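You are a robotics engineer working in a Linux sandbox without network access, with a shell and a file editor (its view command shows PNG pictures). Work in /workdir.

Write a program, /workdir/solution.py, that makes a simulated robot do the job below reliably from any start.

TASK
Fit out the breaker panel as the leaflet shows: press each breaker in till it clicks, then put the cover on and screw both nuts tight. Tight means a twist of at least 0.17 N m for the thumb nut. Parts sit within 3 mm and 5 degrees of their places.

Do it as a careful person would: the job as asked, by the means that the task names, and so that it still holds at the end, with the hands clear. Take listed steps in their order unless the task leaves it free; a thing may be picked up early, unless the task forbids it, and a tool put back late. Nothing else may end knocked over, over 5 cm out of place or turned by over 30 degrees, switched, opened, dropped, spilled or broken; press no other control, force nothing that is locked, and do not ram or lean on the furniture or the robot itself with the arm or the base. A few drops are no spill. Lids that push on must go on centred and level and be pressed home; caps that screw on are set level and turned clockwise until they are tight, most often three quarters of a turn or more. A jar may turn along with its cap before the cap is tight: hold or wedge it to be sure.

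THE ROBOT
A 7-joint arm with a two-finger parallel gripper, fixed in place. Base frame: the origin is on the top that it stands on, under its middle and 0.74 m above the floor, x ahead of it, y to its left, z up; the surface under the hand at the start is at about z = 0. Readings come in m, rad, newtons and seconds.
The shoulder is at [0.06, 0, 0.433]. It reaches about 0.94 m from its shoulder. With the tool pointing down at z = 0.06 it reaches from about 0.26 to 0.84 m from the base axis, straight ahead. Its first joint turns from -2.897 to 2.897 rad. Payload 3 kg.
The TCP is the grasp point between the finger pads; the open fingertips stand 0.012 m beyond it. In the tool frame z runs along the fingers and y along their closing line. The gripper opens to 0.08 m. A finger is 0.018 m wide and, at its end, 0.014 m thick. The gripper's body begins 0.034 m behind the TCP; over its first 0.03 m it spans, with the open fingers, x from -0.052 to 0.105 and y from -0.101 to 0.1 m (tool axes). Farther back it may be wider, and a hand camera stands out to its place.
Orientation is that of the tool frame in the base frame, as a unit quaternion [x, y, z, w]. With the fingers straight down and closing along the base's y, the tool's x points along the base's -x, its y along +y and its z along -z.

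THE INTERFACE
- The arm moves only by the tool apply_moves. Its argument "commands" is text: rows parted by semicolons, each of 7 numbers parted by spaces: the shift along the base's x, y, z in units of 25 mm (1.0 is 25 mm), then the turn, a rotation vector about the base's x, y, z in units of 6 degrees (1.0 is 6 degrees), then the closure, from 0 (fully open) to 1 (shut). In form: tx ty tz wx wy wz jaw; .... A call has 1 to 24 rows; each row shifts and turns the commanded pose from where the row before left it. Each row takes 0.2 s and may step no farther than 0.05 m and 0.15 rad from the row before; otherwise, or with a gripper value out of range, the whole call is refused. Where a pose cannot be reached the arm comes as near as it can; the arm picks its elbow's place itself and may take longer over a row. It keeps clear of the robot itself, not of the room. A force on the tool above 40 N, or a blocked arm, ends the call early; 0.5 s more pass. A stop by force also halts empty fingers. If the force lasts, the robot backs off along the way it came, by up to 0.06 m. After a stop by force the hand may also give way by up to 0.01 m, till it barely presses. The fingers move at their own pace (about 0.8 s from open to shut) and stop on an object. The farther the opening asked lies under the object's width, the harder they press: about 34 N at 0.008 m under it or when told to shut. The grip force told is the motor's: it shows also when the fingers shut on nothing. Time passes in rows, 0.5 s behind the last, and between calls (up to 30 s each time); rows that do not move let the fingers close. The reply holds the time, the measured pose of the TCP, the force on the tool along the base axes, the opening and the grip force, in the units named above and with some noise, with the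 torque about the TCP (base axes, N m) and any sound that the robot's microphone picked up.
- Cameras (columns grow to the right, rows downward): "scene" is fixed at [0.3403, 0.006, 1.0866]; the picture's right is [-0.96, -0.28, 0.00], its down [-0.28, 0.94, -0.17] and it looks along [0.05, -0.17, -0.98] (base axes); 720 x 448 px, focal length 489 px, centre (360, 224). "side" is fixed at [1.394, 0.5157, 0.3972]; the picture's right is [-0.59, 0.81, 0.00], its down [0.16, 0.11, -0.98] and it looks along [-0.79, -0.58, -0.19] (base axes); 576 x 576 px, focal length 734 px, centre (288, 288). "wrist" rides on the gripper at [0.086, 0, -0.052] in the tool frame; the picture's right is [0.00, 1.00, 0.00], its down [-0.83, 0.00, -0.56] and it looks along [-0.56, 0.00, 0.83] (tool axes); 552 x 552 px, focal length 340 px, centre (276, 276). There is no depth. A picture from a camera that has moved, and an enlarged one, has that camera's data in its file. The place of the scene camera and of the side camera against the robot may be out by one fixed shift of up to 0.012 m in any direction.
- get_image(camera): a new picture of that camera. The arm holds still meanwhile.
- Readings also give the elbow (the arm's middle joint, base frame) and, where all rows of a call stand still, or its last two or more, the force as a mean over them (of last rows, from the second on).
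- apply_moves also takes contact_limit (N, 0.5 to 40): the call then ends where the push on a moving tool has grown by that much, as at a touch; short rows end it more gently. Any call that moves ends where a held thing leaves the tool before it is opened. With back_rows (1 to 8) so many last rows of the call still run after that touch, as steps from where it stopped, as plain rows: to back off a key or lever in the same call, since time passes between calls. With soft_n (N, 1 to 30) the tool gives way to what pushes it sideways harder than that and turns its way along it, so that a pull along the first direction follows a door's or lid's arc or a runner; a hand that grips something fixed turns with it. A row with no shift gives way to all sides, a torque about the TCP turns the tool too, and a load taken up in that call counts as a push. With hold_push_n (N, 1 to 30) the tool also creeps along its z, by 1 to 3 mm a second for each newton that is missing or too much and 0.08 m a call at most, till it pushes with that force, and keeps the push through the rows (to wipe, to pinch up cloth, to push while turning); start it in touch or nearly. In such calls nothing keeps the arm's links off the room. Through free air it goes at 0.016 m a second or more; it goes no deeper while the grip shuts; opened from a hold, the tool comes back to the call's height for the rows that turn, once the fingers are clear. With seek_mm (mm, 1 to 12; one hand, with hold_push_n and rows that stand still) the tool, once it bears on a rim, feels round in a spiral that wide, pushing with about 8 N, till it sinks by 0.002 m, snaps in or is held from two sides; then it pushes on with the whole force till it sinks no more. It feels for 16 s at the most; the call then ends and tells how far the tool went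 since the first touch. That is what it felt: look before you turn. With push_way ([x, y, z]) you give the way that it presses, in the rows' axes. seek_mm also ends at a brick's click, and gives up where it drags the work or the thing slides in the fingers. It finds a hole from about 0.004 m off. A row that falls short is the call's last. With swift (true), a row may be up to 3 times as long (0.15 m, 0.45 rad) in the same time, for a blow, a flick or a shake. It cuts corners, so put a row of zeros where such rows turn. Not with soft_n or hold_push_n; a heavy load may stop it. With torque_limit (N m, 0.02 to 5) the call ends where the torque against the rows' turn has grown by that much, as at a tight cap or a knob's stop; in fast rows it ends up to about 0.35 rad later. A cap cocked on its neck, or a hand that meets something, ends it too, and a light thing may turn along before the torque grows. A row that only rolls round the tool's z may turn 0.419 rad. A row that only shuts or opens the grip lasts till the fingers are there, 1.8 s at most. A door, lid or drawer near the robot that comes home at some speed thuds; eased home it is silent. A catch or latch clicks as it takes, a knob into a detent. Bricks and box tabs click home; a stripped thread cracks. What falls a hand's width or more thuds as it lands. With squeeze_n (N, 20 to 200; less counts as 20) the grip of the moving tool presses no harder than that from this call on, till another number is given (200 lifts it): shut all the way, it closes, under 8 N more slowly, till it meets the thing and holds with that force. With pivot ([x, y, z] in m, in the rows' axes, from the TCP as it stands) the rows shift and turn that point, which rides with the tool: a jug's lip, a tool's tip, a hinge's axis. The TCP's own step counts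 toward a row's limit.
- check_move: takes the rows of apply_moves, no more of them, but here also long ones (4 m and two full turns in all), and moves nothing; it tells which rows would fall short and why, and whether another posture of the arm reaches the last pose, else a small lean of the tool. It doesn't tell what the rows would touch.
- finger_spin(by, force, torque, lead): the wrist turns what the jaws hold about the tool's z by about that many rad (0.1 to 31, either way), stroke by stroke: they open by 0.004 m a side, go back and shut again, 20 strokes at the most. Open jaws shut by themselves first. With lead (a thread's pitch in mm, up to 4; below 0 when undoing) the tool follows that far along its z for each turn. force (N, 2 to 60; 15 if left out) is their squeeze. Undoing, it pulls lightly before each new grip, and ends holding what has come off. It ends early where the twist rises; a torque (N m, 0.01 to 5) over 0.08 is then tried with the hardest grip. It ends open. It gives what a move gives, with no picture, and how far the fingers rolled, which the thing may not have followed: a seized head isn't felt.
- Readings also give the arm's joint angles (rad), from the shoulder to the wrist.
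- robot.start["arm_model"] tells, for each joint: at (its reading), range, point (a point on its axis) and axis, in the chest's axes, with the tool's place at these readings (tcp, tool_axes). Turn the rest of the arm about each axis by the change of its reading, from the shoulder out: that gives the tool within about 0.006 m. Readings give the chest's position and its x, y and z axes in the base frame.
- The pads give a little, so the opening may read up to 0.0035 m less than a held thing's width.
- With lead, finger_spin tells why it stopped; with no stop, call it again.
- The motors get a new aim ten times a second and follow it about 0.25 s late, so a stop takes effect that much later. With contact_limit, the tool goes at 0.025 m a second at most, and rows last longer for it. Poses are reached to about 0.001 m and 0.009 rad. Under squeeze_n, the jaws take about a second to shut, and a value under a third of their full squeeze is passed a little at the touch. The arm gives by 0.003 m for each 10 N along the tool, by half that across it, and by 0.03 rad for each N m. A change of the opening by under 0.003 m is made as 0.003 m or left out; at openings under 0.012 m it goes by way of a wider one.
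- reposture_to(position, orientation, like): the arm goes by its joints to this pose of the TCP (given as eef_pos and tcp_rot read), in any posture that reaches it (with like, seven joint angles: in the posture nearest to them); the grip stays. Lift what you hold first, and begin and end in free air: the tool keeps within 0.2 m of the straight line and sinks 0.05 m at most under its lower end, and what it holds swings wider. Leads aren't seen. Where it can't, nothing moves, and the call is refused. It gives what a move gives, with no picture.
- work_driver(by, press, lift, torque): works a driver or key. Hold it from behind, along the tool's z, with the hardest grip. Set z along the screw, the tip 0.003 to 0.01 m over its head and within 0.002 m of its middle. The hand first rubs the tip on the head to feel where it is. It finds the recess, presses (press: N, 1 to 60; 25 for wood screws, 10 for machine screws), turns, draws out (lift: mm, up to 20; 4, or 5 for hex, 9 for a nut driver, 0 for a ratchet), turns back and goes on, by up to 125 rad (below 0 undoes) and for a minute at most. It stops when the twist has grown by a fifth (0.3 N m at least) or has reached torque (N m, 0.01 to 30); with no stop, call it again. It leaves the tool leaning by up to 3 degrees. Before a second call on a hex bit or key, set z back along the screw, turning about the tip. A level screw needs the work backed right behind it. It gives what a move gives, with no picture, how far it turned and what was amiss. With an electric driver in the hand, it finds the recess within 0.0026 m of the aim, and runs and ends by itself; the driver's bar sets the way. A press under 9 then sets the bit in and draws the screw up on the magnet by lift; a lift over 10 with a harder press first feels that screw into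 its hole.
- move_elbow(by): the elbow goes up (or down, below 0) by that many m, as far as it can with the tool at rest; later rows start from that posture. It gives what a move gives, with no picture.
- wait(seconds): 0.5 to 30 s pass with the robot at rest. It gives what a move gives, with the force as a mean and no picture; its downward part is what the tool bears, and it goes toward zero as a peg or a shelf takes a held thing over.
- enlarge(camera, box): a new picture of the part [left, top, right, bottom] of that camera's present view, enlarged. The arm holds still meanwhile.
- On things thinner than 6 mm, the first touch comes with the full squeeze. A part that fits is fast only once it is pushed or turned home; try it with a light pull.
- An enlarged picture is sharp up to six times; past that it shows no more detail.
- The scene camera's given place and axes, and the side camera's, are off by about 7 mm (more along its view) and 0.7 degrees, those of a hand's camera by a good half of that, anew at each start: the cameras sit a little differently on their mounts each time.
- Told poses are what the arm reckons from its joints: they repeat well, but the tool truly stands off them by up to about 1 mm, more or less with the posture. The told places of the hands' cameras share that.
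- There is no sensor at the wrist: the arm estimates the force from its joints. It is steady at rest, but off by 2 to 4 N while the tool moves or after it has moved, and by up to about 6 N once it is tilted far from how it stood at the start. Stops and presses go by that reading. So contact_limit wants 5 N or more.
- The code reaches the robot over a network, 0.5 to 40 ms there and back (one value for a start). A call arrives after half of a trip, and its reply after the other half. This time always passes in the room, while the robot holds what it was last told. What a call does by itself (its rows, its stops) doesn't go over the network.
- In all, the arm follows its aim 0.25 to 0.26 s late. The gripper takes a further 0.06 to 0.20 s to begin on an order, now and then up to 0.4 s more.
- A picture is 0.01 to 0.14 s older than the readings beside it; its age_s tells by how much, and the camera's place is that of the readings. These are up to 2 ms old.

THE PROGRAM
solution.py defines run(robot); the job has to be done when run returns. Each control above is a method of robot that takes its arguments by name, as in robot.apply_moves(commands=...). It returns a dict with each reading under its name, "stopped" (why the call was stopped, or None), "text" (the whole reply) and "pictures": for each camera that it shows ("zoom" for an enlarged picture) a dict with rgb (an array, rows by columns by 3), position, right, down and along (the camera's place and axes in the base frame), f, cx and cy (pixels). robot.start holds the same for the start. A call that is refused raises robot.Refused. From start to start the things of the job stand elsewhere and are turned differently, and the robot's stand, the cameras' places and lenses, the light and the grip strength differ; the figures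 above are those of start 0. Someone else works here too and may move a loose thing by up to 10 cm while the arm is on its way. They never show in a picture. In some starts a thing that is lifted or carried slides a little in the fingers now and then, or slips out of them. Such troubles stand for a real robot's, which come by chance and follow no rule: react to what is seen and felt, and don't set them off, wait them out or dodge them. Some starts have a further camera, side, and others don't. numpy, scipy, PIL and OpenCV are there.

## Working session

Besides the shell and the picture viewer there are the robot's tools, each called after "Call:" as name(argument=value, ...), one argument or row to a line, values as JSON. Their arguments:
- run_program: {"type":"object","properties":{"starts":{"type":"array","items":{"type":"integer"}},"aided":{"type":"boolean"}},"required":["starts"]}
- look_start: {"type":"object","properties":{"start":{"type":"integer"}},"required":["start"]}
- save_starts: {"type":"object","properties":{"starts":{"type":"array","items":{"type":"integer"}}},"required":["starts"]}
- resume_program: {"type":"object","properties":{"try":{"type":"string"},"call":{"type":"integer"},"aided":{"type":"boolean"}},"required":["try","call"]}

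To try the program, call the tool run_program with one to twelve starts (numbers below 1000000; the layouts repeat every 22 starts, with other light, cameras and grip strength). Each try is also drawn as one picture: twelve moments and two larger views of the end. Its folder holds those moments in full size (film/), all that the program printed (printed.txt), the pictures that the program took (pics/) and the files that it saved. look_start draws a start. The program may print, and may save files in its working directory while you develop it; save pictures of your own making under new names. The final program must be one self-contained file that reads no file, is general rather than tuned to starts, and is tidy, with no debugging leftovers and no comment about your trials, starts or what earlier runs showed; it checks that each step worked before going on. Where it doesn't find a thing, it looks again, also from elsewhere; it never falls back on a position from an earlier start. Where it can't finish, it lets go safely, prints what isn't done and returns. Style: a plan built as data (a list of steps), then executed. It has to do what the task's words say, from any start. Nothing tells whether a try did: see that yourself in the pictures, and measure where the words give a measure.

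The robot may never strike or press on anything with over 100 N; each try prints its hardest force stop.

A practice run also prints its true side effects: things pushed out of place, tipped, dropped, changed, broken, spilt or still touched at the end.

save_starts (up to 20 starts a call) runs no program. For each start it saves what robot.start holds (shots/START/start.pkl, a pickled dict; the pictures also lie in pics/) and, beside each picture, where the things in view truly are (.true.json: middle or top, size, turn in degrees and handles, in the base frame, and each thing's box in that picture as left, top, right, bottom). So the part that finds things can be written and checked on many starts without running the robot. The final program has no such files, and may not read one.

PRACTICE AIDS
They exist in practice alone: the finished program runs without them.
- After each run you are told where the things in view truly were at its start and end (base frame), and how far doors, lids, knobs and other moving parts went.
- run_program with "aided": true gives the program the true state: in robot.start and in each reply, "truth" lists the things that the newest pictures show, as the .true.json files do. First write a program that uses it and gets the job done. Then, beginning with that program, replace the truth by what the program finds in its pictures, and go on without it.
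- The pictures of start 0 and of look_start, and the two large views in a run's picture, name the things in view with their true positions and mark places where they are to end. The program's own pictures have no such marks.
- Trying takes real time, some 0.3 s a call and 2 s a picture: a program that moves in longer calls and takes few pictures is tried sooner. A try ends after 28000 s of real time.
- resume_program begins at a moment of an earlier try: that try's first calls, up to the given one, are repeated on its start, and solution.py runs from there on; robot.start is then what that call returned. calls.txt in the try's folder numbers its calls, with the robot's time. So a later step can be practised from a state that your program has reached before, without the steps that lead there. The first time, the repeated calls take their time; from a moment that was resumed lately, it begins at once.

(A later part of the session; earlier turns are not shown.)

```bash
cd /workdir && cat src/h_parts.py src/j_bench.py
```

```text
# ---------------------------------------------------------------- finding and following the loose parts

@cache
def skin(kind):
    """Points on a part's surface, their normals scaled by area, and which of them are coloured."""
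    if kind == "nut":
        ways = np.array([(np.cos(angle), np.sin(angle), 0) for angle in np.arange(16) * np.pi / 8])
        bands = [(6.5, 14, 11 * Z), (10, 14, 15 * Z), (12.1, 11.5, 24 * ways), (12.1, 6.5, 24 * ways),
                 (10, 4, -20 * Z), (5, 0, -6 * Z), (6.5, 2, 10 * ways)]
        points = np.concatenate([ways * radius + z * Z for radius, z, _ in bands])
        normals = np.concatenate([normal + 0 * ways for _, _, normal in bands])
        return points * MM, normals * MM ** 2, np.ones(len(points), bool)
    if kind == "cover":
        pieces = [(box(*STICKER, 2, 2.1), 7 * MM, True), (box(-121, 40, -80, -24, 2, 2.1), 18 * MM, False),
                  (box(-121, 121, 24, 80, 2, 2.1), 18 * MM, False)]
    else:
        pieces = zip(SHAPES[kind].solids, (11 * MM, 6 * MM), (False, True))
    points, normals, coloured = [], [], []
    for solid, step, colour in pieces:
        counts = np.maximum(np.round((solid[1] - solid[0]) / step), 1)
        cell = (solid[1] - solid[0]) / counts
        for axis, side in [(2, 1)] if kind == "cover" else product(range(3), (0, 1)):
            ticks = [[solid[side, k]] if k == axis else solid[0, k] + (np.arange(counts[k]) + 0.5) * cell[k] for k in range(3)]
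            for point in product(*ticks):
                points.append(point)
                normals.append(np.eye(3)[axis] * (2 * side - 1) * cell.prod() / cell[axis])
                coloured.append(colour)
    return np.array(points), np.array(normals), np.array(coloured)


@cache
def rests(kind):
    """The poses in which a part may be let go on the table, with its middle over the origin; upright comes first.

    The hand can't turn a nut by a full quarter turn, so the nut falls the last bit by itself.
    """
    turns = [np.eye(4)] + ([turn(axis, angle * DEG) for axis in (Y, X) for angle in (-90, 90)] if kind in POLES
                           else [turn(Y, angle * DEG) for angle in (15, 105)])
    shape = SHAPES[kind]
    points = np.concatenate([corners(solid) for solid in shape.hull])
    return [shift(*-carry(each, shape.middle)[:2], -carry(each, points)[:, 2].min()) @ each for each in turns]


def colour_maps(view, cast):
    """How much each pixel looks like each kind of part, and like a breaker's grey body."""
    _, warm, green = (view.tint - cast).transpose(2, 0, 1)
    gold = ramp(green, 0.17, 0.37) * ramp(warm, 0.5, 0.8)
    return {"red": ramp(-green, 0.3, 0.5), "green": ramp(green, 0.25, 0.45) * ramp(-warm, -0.5, -0.3),
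            "blue": ramp(-warm, 0.25, 0.45), "yellow": gold, "nut": gold, "cover": gold,
            "body": ramp(-warm, -0.24, -0.1) * ramp(warm, -0.6, -0.4) * ramp(-np.abs(green), -0.4, -0.25)}


def colour_cast(views, panel):
    """The tint that the camera gives to the panel's grey walls and tray."""
    points = carry(panel, [(x, y, z) for x in np.linspace(-0.09, 0.09, 9) for y, z in
                           ((-0.02, TRAY_Z), (0, TRAY_Z), (-0.0781, 0.04), (-0.0749, 0.04), (0.0749, 0.04), (0.0781, 0.04))])
    tints = [view.read(view.tint, view.project(points))[view.shows(points, [(panel, PANEL.solids)])] for view in views]
    return np.median(np.concatenate(tints), 0) * [0, 1, 1]


def exposure(view, kind, poses, blinds):
    """For each pose: the pixels of the part's skin points, the areas that they show, and those with nothing in the way."""
    points, normals, _ = skin(kind)
    spots = np.einsum("nij,kj->nki", poses[:, :3, :3], points) + poses[:, None, :3, 3]
    eyes = np.einsum("nji,nj->ni", poses[:, :3, :3], view.eye - poses[:, :3, 3])[:, None] + 0 * points
    depths = np.maximum((spots - view.eye) @ view.pose[:3, 2], 0.01)
    free = np.maximum(((eyes - points) * normals).sum(2), 0) * view.focal ** 2 / depths ** 3
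    facing = free > 0
    free[facing] *= ~hidden(np.broadcast_to(points, eyes.shape)[facing], eyes[facing], SHAPES[kind].solids[:3])
    shown = free.copy()
    shown[free > 0] *= view.shows(spots[free > 0], blinds)
    return view.project(spots), shown, free


def likeness(view, maps, kind, poses, blinds, sliver=3):
    """For each pose: how well the picture's colours suit the part, its share in sight, and its coloured area.

    A colour of which fewer pixels should show than a sliver has gets the benefit of the doubt.
    """
    pixels, shown, free = exposure(view, kind, poses, blinds)
    coloured = skin(kind)[2]
    shares = [((view.read(maps[name], pixels) * shown)[:, which].sum(1) + sliver) / (shown[:, which].sum(1) + sliver)
              for name, which in ((kind, coloured), ("body", ~coloured)) if which.any()]
    return np.min(shares, 0), shown.sum(1) / (free.sum(1) + 1e-9), shown[:, coloured].sum(1)


def right_way_round(views, kind, pose, blinds):
    """A breaker's pose or its half turn, whichever suits its rivets, screws and toggle windows; and how clearly."""
    half, poles = SHAPES[kind].solids[0][1, 0] / MM, (np.arange(POLES[kind]) - (POLES[kind] - 1) / 2) * PITCH / MM
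    marks = [((x, y, 44), (1, 1, 0)) for x in (-half, half) for y in (27, -12)]
    marks += [((x + aside, -30 + along, 52.5), (0.25, 0, 0)) for x in poles for aside, along in product((-1.8, 1.8), repeat=2)]
    marks += [((x + aside, 9.5, 65), (-0.3, 0, 0)) for x in poles for aside in (-2, 2)]
    points, weights = np.array([mark[0] for mark in marks]) * MM, np.array([mark[1] for mark in marks])
    here, there, evidence = carry(pose, points), carry(pose, points * [1, -1, 1]), 0
    for view in views:
        seen = np.logical_and(*(view.shows(spots, [(pose, SHAPES[kind].solids), *blinds]) for spots in (here, there)))
        evidence += ((view.read(view.tint, view.project(here)) - view.read(view.tint, view.project(there))) * weights)[seen].sum()
    return (pose if evidence >= 0 else pose @ turn(Z, np.pi)), abs(evidence)


def refine(view, maps, kind, area, pose, blinds):
    """A part's pose fitted to the picture, with a merit from its edges, its colours and the size of its blob."""
    slack = leeway(0.01, 0.25 if kind in POLES else 1e-3, 1 * MM)
    found = fit([view], SHAPES[kind], pose, slack, blinds, 5 * MM)
    if kind in POLES:
        other, clearness = right_way_round([view], kind, found.pose, blinds)
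        found = fit([view], SHAPES[kind], other if clearness > 0.3 else found.pose, slack, blinds, 2 * MM)
    (suits,), (share,), (size,) = likeness(view, maps, kind, found.pose[None], blinds)
    merit = found.support * suits * min(size / area, area / (size + 1e-9)) ** 0.5 * ramp(share, 0.1, 0.4)
    if kind == "nut":
        hole, *face = view.read(view.tint, view.project(carry(found.pose, [(0, 0, NUT_HEIGHT), *skin(kind)[0][:16]])))[:, LIGHT]
        merit *= ramp(np.median(face) - hole, 0, 0.25) * ramp(size / area, 0.55, 0.8)
    return merit, found.pose


def explain(view, maps, kind, blob, level, blinds):
    """The part of this kind, resting on that level, that best explains a blob of its colour, with its merit."""
    centre, area = blob
    points, _, coloured = skin(kind)
    ways = product(rests(kind)[::2], range(0, 360, 10)) if kind in POLES else [(rests(kind)[0], 0)]
    poses = np.array([shift(z=level) @ turn(Z, yaw * DEG) @ rest for rest, yaw in ways])
    anchors = poses[:, :3, :3] @ points[coloured].mean(0) + poses[:, :3, 3]
    aims = view.on_level(np.tile(centre, (len(poses), 1)), anchors[:, 2:])
    poses[:, :3, 3] += aims - anchors
    for _ in range(2):
        pixels, shown, free = exposure(view, kind, poses, blinds)
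        weights = (shown + 1e-3 * free + 1e-9)[:, coloured, None]
        poses[:, :3, 3] += aims - view.on_level((pixels[:, coloured] * weights).sum(1) / weights.sum(1), anchors[:, 2:])
    suits, _, expected = likeness(view, maps, kind, poses, blinds)
    score = suits * np.minimum(expected / area, area / (expected + 1e-9)) ** 0.5
    best = 0.0, poses[0]
    for k in np.argsort(-score)[:6]:
        if score[k] > max(0.5, score.max() - 0.2) and best[0] < 0.75:
            best = max(best, refine(view, maps, kind, area, poses[k], blinds), key=lambda entry: entry[0])
    return best


def blobs(view, colour):
    """Middles and areas of the patches of a colour that are about as big as a breaker's cap or a nut."""
    bridge = max(3, int(2 * MM * view.scale(view.on_level(view.size / 2, 0.02))) | 1)
    mask = cv2.morphologyEx((colour > 0.5).astype(np.uint8), cv2.MORPH_CLOSE, np.ones((bridge, bridge), np.uint8))
    _, _, stats, centres = cv2.connectedComponentsWithStats(mask)
    found = [(centre + 0.5, area) for centre, area in zip(centres[1:], stats[1:, cv2.CC_STAT_AREA]) if area > 30]
    return [(centre, area) for centre, area in found
            if 100 < area / (MM * view.scale(view.on_level(centre, 0.02))) ** 2 < 8000]


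@dataclass
class Sight:
    """One view of something coloured."""
    view: View
    maps: dict
    blob: tuple


def crossing(sights):
    """The point nearest to the sight lines, and the farthest that one of them passes from it."""
    eyes = np.array([sight.view.eye for sight in sights])
    ways = np.array([unit(sight.view.on_level(sight.blob[0], -1) - sight.view.eye) for sight in sights])
    across = np.eye(3) - ways[:, :, None] * ways[:, None]
    point = np.linalg.solve(across.sum(0) + 1e-9 * np.eye(3), np.einsum("nij,nj->i", across, eyes))
    return point, np.linalg.norm(np.einsum("nij,nj->ni", across, point - eyes), axis=1).max()


def groupings(sights):
    """The sets of sights, from different views, that may show one and the same thing; the largest first."""
    groups = []
    for count in (3, 2):
        for group in combinations(sights, count):
            apart_views = len({id(sight.view) for sight in group}) == count
            known = any(all(any(sight is other for other in larger) for sight in group) for larger in groups)
            if apart_views and not known and crossing(group)[1] < 10 * MM:
                groups.append(group)
    return groups


def centred(sights, kind, poses, blinds):
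    """The poses shifted so that their colour shows where the blobs are, and how well they then explain these."""
    coloured, point = skin(kind)[2], crossing(sights)[0]
    slopes = np.hstack([(sight.view.project(point + MM * np.eye(3)) - sight.view.project(point)) / MM for sight in sights])
    misses = []
    for sight in sights:
        pixels, shown, free = exposure(sight.view, kind, poses, blinds)
        weights = (shown + 1e-3 * free + 1e-9)[:, coloured, None]
        misses.append(sight.blob[0] - (pixels[:, coloured] * weights).sum(1) / weights.sum(1))
    poses = poses.copy()
    poses[:, :3, 3] += np.hstack(misses) @ np.linalg.pinv(slopes)
    return poses, suiting(sights, kind, poses, blinds)


def suiting(sights, kind, poses, blinds):
    """For each pose, how well it explains the colours and the sizes of the blobs."""
    scores = []
    for sight in sights:
        suits, _, expected = likeness(sight.view, sight.maps, kind, poses, blinds)
        scores.append(suits * np.minimum(expected / sight.blob[1], sight.blob[1] / (expected + 1e-9)) ** 0.5)
    return np.mean(scores, 0)


def distinct(poses, scores, angle, count):
    """The best of the poses, no two of them turned alike."""
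    chosen = []
    for pose in poses[np.argsort(-scores)[:40 * count]]:
        if len(chosen) < count and all(apart(pose, other)[1] > angle for other in chosen):
            chosen.append(pose)
    return np.array(chosen)


def tumbled(views, sights, kind, blinds):
    """The pose, however the part lies, that best explains blobs seen from several sides, with its merit."""
    points, _, coloured = skin(kind)
    spot, random = points[coloured].mean(0), np.random.default_rng(0)
    poses = np.array([frame(crossing(sights)[0], axes) @ shift(*-spot) for axes in Rotation.random(2000, random).as_matrix()])
    for spread in (9 * DEG, 4 * DEG, 2 * DEG):
        poses, scores = centred(sights, kind, poses, blinds)
        poses = np.array([pose @ shift(*spot) @ twist(np.r_[0, 0, 0, swing]) @ shift(*-spot)
                          for pose in distinct(poses, scores, 20 * DEG, 24)
                          for swing in [np.zeros(3), *random.normal(0, spread, (20, 3))]])
    poses, scores = centred(sights, kind, poses, blinds)
    if scores.max() < 0.5:
        return 0.0, poses[0]
    slack, results = leeway(10 * MM, 8 * DEG, 10 * MM, 8 * DEG), []
    for pose in distinct(poses, scores, 20 * DEG, 16):
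        found = fit(views, SHAPES[kind], pose, slack, blinds, (10 if kind == "cover" else 3) * MM)
        if kind in POLES:
            found = fit(views, SHAPES[kind], right_way_round(views, kind, found.pose, blinds)[0], slack, blinds, 2 * MM)
        results.append((found.support * suiting(sights, kind, found.pose[None], blinds)[0], found))
    merit, found = max(results, key=lambda result: result[0])
    dbg('    tumbled', scores.max(), sorted([round(float(result[0]), 2) for result in results])[::-1][:8], found.support, found.points)
    return merit, settled(views, kind, found.pose, blinds)


def settled(views, kind, pose, blinds):
    """The pose fitted once more; it is made level if the pictures agree with that."""
    shape = SHAPES[kind]
    free = fit(views, shape, pose, leeway(5 * MM, 4 * DEG, 5 * MM, 4 * DEG), blinds, 2 * MM)
    up = max((side * axis for axis in free.pose[:3, :3].T[2 * (kind == "nut"):] for side in (-1, 1)), key=lambda axis: axis[2])
    if up[2] < np.cos((15 if kind == "nut" else 1 if kind == "cover" else 5) * DEG):
        return free.pose
    upright = nudged(free.pose @ shift(*shape.middle), np.r_[0, 0, 0, np.cross(up, Z)]) @ shift(*-shape.middle)
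    level = fit(views, shape, upright, leeway(5 * MM, 4 * DEG, 5 * MM, 0.05 * DEG), blinds, 2 * MM)
    return level.pose if level.support > free.support - 0.08 else free.pose


# ---------------------------------------------------------------- what is known of the table

@dataclass(eq=False)
class Part:
    kind: str
    pose: np.ndarray
    quality: float = 0.0       # of the sighting that gave the pose
    seen: int = 0              # the number of the last picture that showed it
    doubts: int = 0            # pictures since then that should have shown it
    fitted: bool = False
    astray: bool = False       # it does not lie flat on the table, so one picture does not tell its pose

    @property
    def shape(self):
        return SHAPES[self.kind]

    @property
    def middle(self):
        return carry(self.pose, self.shape.middle)


class Bench:
    """The panel, the leaflet and the parts, as they were last seen."""

    def __init__(self):
        self.panel = np.eye(4)
        self.sighted = self.panel        # the panel as the wrist camera sees it from the arm's present posture
        self.leaflet = None
        self.cover_rest = []             # the block under the cover, once the cover is off it
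        self.bumps = []                  # where something unseen was felt
        self.parts = []
        self.cast = np.zeros(3)
        self.pictures = 0
        self.footing = [np.zeros(2)]     # points that are known to lie on the table

    @property
    def level(self):
        return self.panel[2, 3]

    def loose(self, kind):
        return [part for part in self.parts if part.kind == kind and not part.fitted]

    def part_in(self, seat):
        return next((part for part in self.parts if near(part.pose, self.panel @ seat, 10 * MM, np.pi)), None)

    def intruders(self):
        """The loose parts that lie in the panel or on it."""
        return [part for part in self.parts if not part.fitted
                and (np.abs(carry(inverse(self.panel), part.middle)[:2]) < PANEL.hull[4][1, :2]).all()]

    def missing(self):
        return [kind for kind, count in KIT.items() if sum(part.kind == kind for part in self.parts) < count]

    def surroundings(self):
        """The leaflet, the wall behind it, and the ends of the table, where other work stands."""
        if self.leaflet is None:
            leaflet, hull = self.panel @ shift(y=0.11) @ LEAFLET_LEAN, [box(-400, 400, -4, 307, -150, 4)]
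        else:
            leaflet, hull = self.leaflet, LEAFLET.hull
        wall = carry(inverse(self.panel) @ leaflet, (0, 0.303, 0))[1] / MM + 20
        return [(leaflet, hull), (self.panel, [box(-1500, 1500, wall, 900, 0, 1000), box(390, 1500, -150, 900, 0, 56),
                                               box(560, 1500, -150, 900, 0, 280), box(-1500, -500, -100, 900, 0, 60)])]

    def obstacles(self, *without, table=True):
        parts = [(part.pose, part.shape.hull) for part in self.parts if part not in without]
        return Obstacles([(np.eye(4), FIXTURES[0 if table else 1:]), (self.panel, PANEL.hull),
                          *self.surroundings(), *self.cover_rest, *self.bumps, *parts])

    def blinds(self, *without):
        """What may hide things from a camera."""
        things = [(np.eye(4), FIXTURES[2:]), (self.panel, PANEL.solids[:5])]
        things += [] if self.leaflet is None else [(self.leaflet, LEAFLET.solids)]
        return things + [(part.pose, part.shape.solids) for part in self.parts if part not in without]

    def on_table(self, point, slack=0.0):
        """Whether a point lies where the kit's parts can be: before the wall and short of the other work."""
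        x, y, _ = carry(inverse(self.panel), point)
        return -0.48 < x < 0.34 + slack and -0.48 < y < 0.3

    def may_lie(self, kind, pose):
        """Whether a part at this pose on the table would stay out of the panel."""
        return Obstacles([(self.panel, PANEL.hull[:5])]).clearance(pose, SHAPES[kind].hull)[0] > -6 * MM

    def take_in(self, view, enlarge):
        """Bring the parts up to date from a wrist picture; enlarge(point, size) gives a closer view for new ones."""
        self.pictures += 1
        maps = colour_maps(view, self.cast)
        self.follow_cover(view)
        for kind in (*POLES, "nut"):
            for blob in blobs(view, maps[kind]):
                self.follow_blob(view, maps, kind, blob, enlarge)
            for part in self.loose(kind):
                if part.seen < self.pictures:
                    self.follow_edges(view, maps, part)
            spare = sum(part.kind == kind for part in self.parts) - KIT[kind]
            for part in sorted(self.loose(kind), key=lambda part: (-part.doubts, part.seen, part.quality))[:max(spare, 0)]:
                self.parts.remove(part)

    def follow_edges(self, view, maps, part):
        """Confirm, doubt or forget a part that its colour did not show."""
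        blinds, sharpness = self.blinds(part), view.scale(part.middle)
        (suits,), (share,), _ = likeness(view, maps, part.kind, part.pose[None], blinds, (9 * MM * sharpness) ** 2)
        if share < 0.6 or sharpness < 700 or unit(view.eye - part.middle)[2] < 0.25:
            return
        found = fit([view], part.shape, part.pose, leeway(5 * MM, 0.1 if part.kind in POLES else 1e-3, 1 * MM), blinds)
        if suits < 0.3:
            self.parts.remove(part)
        elif suits < 0.6 or found.support < (0.45 if part.astray else 0.6):
            part.doubts += 1
        elif sharpness > 1300:
            part.pose, part.seen, part.doubts = found.pose, self.pictures, 0

    def owner(self, view, kind, pixel):
        """The known part of this kind whose colour should show at the pixel."""
        points, _, coloured = skin(kind)
        misses = {part: np.linalg.norm(view.project(carry(part.pose, points[coloured])) - pixel, axis=1).min()
                  / view.scale(part.middle) for part in self.parts if part.kind == kind}
        return min((part for part in misses if misses[part] < 10 * MM), key=misses.get, default=None)

    def follow_blob(self, view, maps, kind, blob, enlarge):
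        part = self.owner(view, kind, blob[0])
        blinds = self.blinds(part)
        spot = view.on_level(blob[0], 0.06 if kind in POLES else 0.009)
        if part.fitted if part else not (self.on_table(spot) and view.shows(spot[None], blinds)[0]):
            return
        merit, pose = refine(view, maps, kind, blob[1], part.pose, blinds) if part else (0.0, None)
        if merit < 0.6 and not (part and part.astray):
            merit, pose = max((merit + 0.05, pose), explain(view, maps, kind, blob, self.level, blinds), key=lambda entry: entry[0])
        if merit < 0.3:
            return
        middle = carry(pose, SHAPES[kind].middle)
        sharpness = view.scale(middle)
        known = part and near(part.pose, pose, 5 * MM, 8 * DEG)
        if not known and (part and part.astray or not self.may_lie(kind, pose)):
            return
        if not known and sharpness < 2000:
            close = enlarge(middle, 0.16 if kind in POLES else 0.08)
            maps, sharpness = colour_maps(close, self.cast), close.scale(middle)
            points, _, coloured = skin(kind)
            expected = close.project(carry(pose, points[coloured].mean(0)))
            blob = min(blobs(close, maps[kind]), key=lambda each: np.linalg.norm(each[0] - expected) / each[1] ** 0.5, default=None)
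            if blob is None:
                return
            merit, pose = refine(close, maps, kind, blob[1], pose, blinds)
            if merit < 0.7:
                merit, pose = max((merit, pose), explain(close, maps, kind, blob, self.level, blinds), key=lambda entry: entry[0])
        if not known and merit < 0.5:
            return
        if part is None:
            part = Part(kind, pose)
            self.parts.append(part)
        quality = merit * min(sharpness, 2000) / 2000
        if not known or quality > 0.7 * part.quality:
            part.pose, part.quality = pose, quality
        part.seen, part.doubts = self.pictures, 0

    def strays(self, view, maps, kind):
        """The blobs of this kind's colour that belong to no known part, nor to the leaflet."""
        alike = [other for other in KIT if maps[other] is maps[kind]]
        leaflet = [] if self.leaflet is None else [(self.leaflet, LEAFLET.solids)]
        return [blob for blob in blobs(view, maps[kind]) for spot in [view.on_level(blob[0], self.level + 0.03)]
                if self.on_table(spot, 0.15 * (kind == "cover")) and view.shows(spot[None], leaflet)[0]
                and not any(self.owner(view, other, blob[0]) for other in alike)]

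    def make_out(self, views, kind):
        """Add the part of this kind that these views, taken from several sides, show in any pose; gives it or None."""
        sights = [Sight(view, maps, blob) for view in views for maps in [colour_maps(view, self.cast)]
                  for blob in self.strays(view, maps, kind)]
        groups = [group for group in groupings(sights) if -5 * MM < crossing(group)[0][2] - self.level < 0.16]
        dbg('   groups', len(sights), [(len(group), crossing(group)[0].round(3)) for group in groups])
        merit, pose = max((tumbled(views, group, kind, self.blinds()) for group in groups[:4]),
                          key=lambda entry: entry[0], default=(0, None))
        if merit < 0.42:
            return None
        flat_down = any(pose[2, :3] @ rest[2, :3] > 0.9995 and abs(pose[2, 3] - self.level - rest[2, 3]) < 2 * MM for rest in rests(kind))
        self.parts.append(Part(kind, pose, 1.0, self.pictures, astray=not flat_down))
        dbg('   made out', kind, merit, flat_down, self.parts[-1].middle, np.degrees(np.arccos(min(1, pose[2, 2]))))
        return self.parts[-1]

    def follow_cover(self, view):
        part = next((part for part in self.parts if part.kind == "cover"), None)
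        blinds = self.blinds(part)
        if part and (part.fitted or view.shows(carry(part.pose, COVER.edges).mean(1), blinds).mean() < 0.5):
            return
        found = search([view], COVER, part.pose, leeway(0.01, 0.05, 3 * MM, 1 * DEG), blinds, (4,)) if part else Fit(np.eye(4))
        around = carry(self.panel, (0.25, 0, 0))
        if found.support < 0.75 and view.shows(around[None])[0] and not (part and part.astray):
            found = best_fit([found, find_cover(view, around, blinds)])
        if found.support > 0.6 and found.points > 150:
            if part is None:
                part = Part("cover", found.pose)
                self.parts.append(part)
            if found.support > min(0.8, part.quality) or not near(found.pose, part.pose, 20 * MM, 10 * DEG):
                part.pose, part.quality = found.pose, found.support
            part.seen = self.pictures
```

```bash
cd /workdir && cat src/k_survey.py src/l_plan.py
```

```text
# ---------------------------------------------------------------- getting to know the table

def go_and_look(hand, bench, target, distance, pitches=(17, 34), unlike=()):
    """A wrist picture of a point from about that far and from another side than some earlier views, or None."""
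    aim = CAMERA[:3, :3] @ unit((0, -0.12, 1))
    tools = np.array([turn(Z, yaw * DEG) @ DOWN @ turn(Y, pitch * DEG) for yaw in range(0, 360, 30) for pitch in pitches])
    ways = tools[:, :3, :3] @ aim
    eyes = target - distance * ways
    tools[:, :3, 3] = eyes - tools[:, :3, :3] @ CAMERA[:3, 3]
    obstacles = bench.obstacles()
    joints, strain = hand.arm.postures(tools, obstacles, ROOM)
    cost = strain + 0.3 * np.abs(joints - hand.joints).sum(1) + np.where(hand.clearance(joints, obstacles) > ROOM, 0, np.inf)
    for view in unlike:
        cost += 12 * ramp(-np.linalg.norm(ways - unit(target - view.eye), axis=1), -0.6, 0)
    for k, eye in enumerate(eyes):
        cost[k] += 6 * any(hidden(carry(inverse(pose), [target]), carry(inverse(pose), eye), solids)[0]
                           for pose, solids in bench.blinds()[:3])
    if not np.isfinite(cost.min()):
        return None
    hand.travel(joints[cost.argmin()], obstacles)
    return hand.look()


def lookout(hand, bearing):
    """The posture with the hand drawn in and raised, towards a bearing."""
    tool = shift(*hand.arm.points[0][:2]) @ turn(Z, bearing) @ shift(0.33, 0, 0.42) @ DOWN
    return hand.arm.solve(tool, np.r_[bearing, hand.joints[1:6], 0])[0][0]


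def locate_panel(hand):
    """The panel's rough pose, from the fixed cameras or else from the wrist, with the arm at several bearings."""
    found = find_panel(View(hand.robot.start["pictures"]["scene"]))
    fixtures, first = Obstacles([(np.eye(4), FIXTURES)]), hand.joints[0]
    hand.travel(lookout(hand, first), fixtures)
    for bearing in sorted(np.arange(-135, 46, 45) * DEG, key=lambda angle: abs(angle - first)):
        if found.support > 0.68:
            break
        hand.travel(lookout(hand, bearing), fixtures)
        scene = View(hand.robot.get_image(camera="scene")["pictures"]["scene"])
        found = best_fit([found, find_panel(scene), find_panel(hand.look())])
    if found.support < 0.55:
        raise Trouble("the panel was not found")
    return levelled(found.pose)


def spin_over_panel(hand, bench):
    """Pictures from above the panel, with only the last joint turned between them."""
    obstacles = bench.obstacles()
    tools = [bench.panel @ shift(0, -0.015, 0.22) @ turn(Z, yaw) @ DOWN for yaw in np.arange(4) * np.pi / 2]
    joints, strain = hand.arm.postures(tools, obstacles)
    if not np.isfinite(strain.min()):
        raise Trouble("the panel is out of reach")
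    views = []
    for spin in np.linspace(hand.arm.high[6] - 0.4, hand.arm.low[6] + 0.4, 4):
        hand.travel(np.r_[joints[strain.argmin(), :6], spin], obstacles)
        views.append(hand.look())
    return views


def meet_panel(hand, bench):
    """Find the panel with the wrist camera and calibrate that on it; gives the pictures."""
    for distance in (0.4, 0.33, 0.46):
        view = go_and_look(hand, bench, bench.panel[:3, 3], distance)
        found = find_panel(view) if view else Fit(bench.panel)
        dbg('far look', found.support, mm(inverse(bench.panel) @ found.pose))
        if found.support > 0.6:
            bench.panel = levelled(found.pose)
            views = [view, *spin_over_panel(hand, bench)]
            mount, panel, agreeing = calibrate(views, bench.panel)
            if agreeing >= 3:
                hand.mount, bench.panel = mount, panel
                return views
    raise Trouble("the pictures of the panel disagree")


def observe(hand, bench, view=None):
    """Take a wrist picture, unless one is given, and bring the bench up to date from it."""
    view = view or hand.look()
    bench.take_in(view, lambda point, size: hand.zoom(view, point, size))
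    return view


def survey(hand, bench):
    """Find the panel, calibrate the wrist camera on it, and find the leaflet and the loose parts."""
    bench.panel = locate_panel(hand)
    views = meet_panel(hand, bench)
    bench.cast = colour_cast(views, bench.panel)
    for x, y in ((0, 0.13), (0.25, -0.02), (0.02, -0.2), (-0.24, -0.15), (-0.22, 0.08)):
        view = go_and_look(hand, bench, carry(bench.panel, (x, y, 0)), 0.36)
        if view:
            views.append(view)
            if bench.leaflet is None:
                found = find_leaflet(views, bench.panel)
                bench.leaflet = found.pose if found.support > 0.5 else None
            observe(hand, bench, view)
    hand.mount, bench.panel, agreeing = calibrate(views, bench.panel)
    dbg('calibrated', agreeing, mm(hand.mount), mm(bench.panel))
    for kind in KIT:
        while kind in bench.missing() and hunt(hand, bench, kind, carry(bench.panel, (-0.18, -0.15, 0))):
            pass
    bench.footing += [part.middle[:2] for part in bench.parts] + list(carry(bench.panel, corners(PANEL.hull[4]))[:, :2])
    dbg('missing', bench.missing())


def study(hand, bench, kind, place):
    """Look at a place from three sides for a part that lies there anyhow; gives the part or None."""
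    views = []
    for _ in range(3):
        view = go_and_look(hand, bench, place, 0.32 if kind == "cover" else 0.23, (5, 17, 34), views)
        if view:
            views.append(hand.zoom(view, place, 0.11) if kind == "nut" else view)
    return bench.make_out(views, kind)


def hunt(hand, bench, kind, around):
    """Look the table over, beginning at a point, for one more part of this kind; gives the part or None."""
    around = np.r_[around[:2], bench.level + 0.03]
    spots = carry(bench.panel, [(x, y, 0) for x in (-0.36, -0.18, 0, 0.2) for y in (-0.33, -0.16, 0, 0.14)])
    tried = []
    for spot in [around, *sorted(spots, key=lambda spot: np.linalg.norm(spot - around))]:
        view = go_and_look(hand, bench, spot, 0.32)
        blobs_seen = bench.strays(view, colour_maps(view, bench.cast), kind) if view else []
        places = sorted((view.on_level(pixel, around[2]) for pixel, _ in blobs_seen), key=lambda place: np.linalg.norm(place - around))
        for place in places[:3]:
            if sum(np.linalg.norm(place - other) < 0.03 for other in tried) < 1:
                tried.append(place)
                part = study(hand, bench, kind, place)
                if part:
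                    return part
    return None


def look_again(hand, bench, part):
    """Forget a part and find it afresh."""
    if part in bench.parts:
        bench.parts.remove(part)
    return hunt(hand, bench, part.kind, part.middle) if part.kind in bench.missing() else None


# ---------------------------------------------------------------- choosing grips and places

LIFT = 50 * MM


@dataclass
class Hold:
    """A grip on a part at some pose, with the posture that reaches it."""
    grip: Grip
    pose: np.ndarray
    cost: float
    joints: np.ndarray = None
    roll: float = 0.0      # of the closing line against the part, which comes into line as the fingers shut

    @property
    def tool(self):
        return self.pose @ self.grip.pose @ turn(X, self.roll) if self.roll else self.pose @ self.grip.pose


@dataclass
class Manner:
    """How freely the fingers go round a part."""
    play: float
    margin: float
    rolls: tuple = (0.0,)


EASY = Manner(14 * MM, 2.5 * MM)
MANNERS = [EASY, Manner(7 * MM, 0.8 * MM), Manner(14 * MM, 1.5 * MM, (-10 * DEG, -5 * DEG, 5 * DEG, 10 * DEG))]


def one_for_each_direction(holds):
    best = {}
    for hold in sorted(holds, key=lambda hold: hold.cost):
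        best.setdefault((hold.grip.width, hold.roll, *hold.grip.pose[:3, 1:3].round(2).flat), hold)
    return list(best.values())


def fitting_grips(kind):
    """The grips in which a part goes into its place."""
    if kind == "cover":
        return [hold.grip for hold in one_for_each_direction(Hold(grip, np.eye(4), grip.cost) for grip in grips(kind))
                if hold.tool[2, 2] < -0.8]
    if kind == "nut":
        return [grip for grip in grips(kind) if grip.pose[2, 2] < -0.999]
    return [Grip(shift(z=SHOULDER_Z + TIP + 2.5 * MM) @ turn(Z, yaw) @ DOWN, 44 * MM, cost)
            for yaw, cost in ((np.pi, 0), (0, 0.5))]


def standing_grips(choice, rest):
    """Those of the grips in which a part can be set down in this way of lying."""
    return [grip for grip in choice if rest[2, :3] @ grip.pose[:3, 2] < -0.3 and lowest(rest @ grip.pose, grip.hand)[0] > 2.5 * MM]


@cache
def turning_grips(kind, way):
    return standing_grips(grips(kind), rests(kind)[way])


def righting_grips(kind, way):
    """The best grips that take a part from this way of lying and can stand it upright, or a nut more nearly so."""
    rest, best = rests(kind)[way], {}
    choice = standing_grips(turning_grips(kind, 0 if kind in POLES else way), rest)
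    for grip in sorted(choice, key=lambda grip: grip.cost + 2 * grip.pose[2, 2]):
        if grip.width < 70 * MM and rest[2, :3] @ grip.pose[:3, 2] < -0.6:
            best.setdefault(tuple(np.sign(grip.pose[:3, 1].round(1))), grip)
    return list(best.values())


def lowest(tools, solids):
    points = np.concatenate([corners(solid) for solid in solids])
    tools = np.reshape(tools, (-1, 4, 4))
    return (tools[:, 2, :3] @ points.T).min(1) + tools[:, 2, 3]


def with_room(holds, obstacles, level, margin=EASY.margin):
    """The holds that leave the hand clear, there and on its ways in and out, dearer the tighter they are."""
    clear = []
    for opening in {(hold.grip.width, hold.grip.play) for hold in holds}:
        group = [hold for hold in holds if (hold.grip.width, hold.grip.play) == opening]
        hand, tools = group[0].grip.hand, np.array([hold.tool for hold in group])
        height = lowest(tools, hand) - level
        room = np.where((height > 2.2 * MM) & (tools[:, 2, 2] < -0.3), FAR, 0)
        for before, after, spare in ((np.eye(4), np.eye(4), 0), (np.eye(4), shift(z=-HOVER), 2 * margin),
                                     (np.eye(4), shift(z=-HOVER / 3), 0), (shift(z=LIFT), np.eye(4), margin)):
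            some = room > margin
            room[some] = np.minimum(room[some], obstacles.clearance(before @ tools[some] @ after, hand) - spare)
        clear += [replace(hold, cost=hold.cost + 2 * ramp(-gap, -12 * MM, 0) ** 2 + 0.5 * ramp(-low, -5 * MM, -2 * MM))
                  for hold, gap, low in zip(group, room, height) if gap > margin]
    return sorted(clear, key=lambda hold: hold.cost)


def in_reach(arm, holds, obstacles):
    """The holds that the arm reaches, with their postures, dearer the more awkward those are."""
    if not holds:
        return []
    tools = np.array([hold.tool for hold in holds])
    joints, strain = arm.postures(tools, obstacles, onward=(tools @ shift(z=-HOVER), shift(z=LIFT) @ tools))
    return sorted((replace(hold, cost=hold.cost + extra, joints=posture)
                   for hold, posture, extra in zip(holds, joints, strain) if np.isfinite(extra)), key=lambda hold: hold.cost)


def holds_on(arm, bench, part, choice, manner):
    """How the part can be taken where it lies: the best hold for each direction of the hand."""
    holds = [Hold(replace(grip, play=manner.play), part.pose, grip.cost + 10 * abs(roll), roll=roll)
             for grip in choice for roll in manner.rolls
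             if part.pose[2, :3] @ grip.pose[:3, 2] < -0.55 and not (roll and grip.width + manner.play > FULL_GAP)]
    spare = arm.spare_reach(np.reshape([hold.tool for hold in holds], (-1, 4, 4)))
    holds = [replace(hold, cost=hold.cost + 2 * ramp(-reach, -20 * MM, 0)) for hold, reach in zip(holds, spare) if reach > 2.5 * MM]
    holds = with_room(holds, bench.obstacles(part, table=False), bench.level, manner.margin)
    return in_reach(arm, one_for_each_direction(holds), bench.obstacles(part))


def grips_for_seat(arm, bench, kind, seat):
    """The fitting grips in which the arm reaches this seat, dearer the more awkward they are there."""
    if kind == "nut":
        return fitting_grips(kind)
    obstacles = bench.obstacles(*bench.loose(kind))
    holds = [Hold(grip, bench.panel @ seat, grip.cost) for grip in fitting_grips(kind)]
    holds = [hold for hold in holds if obstacles.clearance(hold.tool, hold.grip.hand)[0] > 1.5 * MM]
    return [replace(hold.grip, cost=hold.cost) for hold in in_reach(arm, holds, obstacles)]


def free_spots(arm, bench, part, shun=None):
    """Roomy places on the table, apart from each other, that the arm reaches with ease."""
    grid = carry(bench.panel, [(x, y, 0.012) for x in np.arange(-0.36, 0.3, 0.015) for y in np.arange(-0.33, 0.2, 0.015)])
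    grid = grid[Delaunay(bench.footing).find_simplex(grid[:, :2]) >= 0]
    obstacles = bench.obstacles(part, table=False)
    room = np.minimum(*(obstacles.distances(grid + rise * Z).min(1) for rise in (0, 0.04)))
    radius = np.linalg.norm(grid[:, :2] - arm.points[0][:2], axis=1)
    cost = 40 * np.maximum(0.14 - room, 0) + 10 * np.maximum(np.abs(radius - 0.5) - 0.08, 0)
    cost += np.linalg.norm(grid - part.middle, axis=1)
    cost[room < (0.04 if part.kind == "nut" else 0.062)] = np.inf
    if shun is not None:
        cost[np.linalg.norm(grid - shun, axis=1) < 0.17] = np.inf
    spots = []
    while len(spots) < 8 and np.isfinite(cost.min()):
        spots.append((shift(*grid[cost.argmin(), :2], bench.level), cost.min()))
        cost[np.linalg.norm(grid - grid[cost.argmin()], axis=1) < 0.05] = np.inf
    return spots


def best_set_down(arm, bench, part, picks, rest, onward, shun=None):
    """The best pair of holds that puts the part down in that rest where one of the onward grips can take it."""
    things, obstacles = bench.obstacles(part, table=False), bench.obstacles(part)
    picks = [pick for pick in picks if standing_grips([pick.grip], rest)][:6]
    if not picks:
        return None
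    poses = [(spot @ turn(Z, yaw * DEG) @ rest, cost) for spot, cost in free_spots(arm, bench, part, shun) for yaw in range(0, 360, 20)]
    takes = with_room([Hold(grip, pose, cost + grip.cost) for pose, cost in poses for grip in onward], things, bench.level)
    takes = list({id(hold.pose): hold for hold in reversed(in_reach(arm, takes[:160], obstacles))}.values())
    pick_of = {id(pick.grip): pick for pick in picks}
    puts = with_room([Hold(pick.grip, take.pose, pick.cost + take.cost + 0.5 * apart(pick.pose, take.pose)[1])
                      for pick in picks for take in takes], things, bench.level)
    for first in range(0, min(len(puts), 450), 150):
        reached = in_reach(arm, puts[first:first + 150], obstacles)
        if reached:
            put = min(reached, key=lambda put: put.cost + 0.15 * np.abs(put.joints - pick_of[id(put.grip)].joints).sum())
            return pick_of[id(put.grip)], put
    return None


def plan_shift(arm, bench, part, onward, manner, upright, shun=None):
    """A pick and a set-down, either upright for one of the onward grips or lying where it can be stood up; or None."""
    ways = rests(part.kind)
    lying = sorted(range(1, len(ways)), key=lambda way: -ways[way][2, :3] @ part.pose[2, :3])[:3]
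    if part.kind == "nut":
        lying = [way for way in range(1, len(ways)) if ways[way][2, 2] > part.pose[2, 2] + 0.3]
    for way in [0] if upright else lying:
        picks = holds_on(arm, bench, part, turning_grips(part.kind, way), manner)
        plan = best_set_down(arm, bench, part, picks, ways[way], righting_grips(part.kind, way) if way else onward, shun)
        if plan:
            return plan
    return None


def clear_away(arm, bench, others):
    """One of these parts, each given with a place to be shunned, with its hold and its set-down; or None."""
    for manner, (other, place), upright in product(MANNERS, others, (True, False)):
        plan = other.kind != "cover" and plan_shift(arm, bench, other, fitting_grips(other.kind), manner, upright, place)
        if plan:
            return other, *plan
    return None


def next_move(arm, bench, parts, choice):
    """The part to take next and its hold; with a set-down, if it has to be shifted or is a neighbour in the way."""
    for manner in MANNERS:
        for part in parts:
            holds = holds_on(arm, bench, part, choice, manner)
            if holds:
                return part, holds[0], None
        for upright, part in product((True, False), parts):
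            plan = part.kind != "cover" and plan_shift(arm, bench, part, choice, manner, upright)
            if plan:
                return part, *plan
    pairs = [(np.linalg.norm(other.middle - part.middle), other, part.middle) for part in parts for other in bench.parts
             if other not in parts and not other.fitted]
    return clear_away(arm, bench, [pair[1:] for pair in sorted(pairs, key=lambda pair: pair[0]) if pair[0] < 0.15])
```

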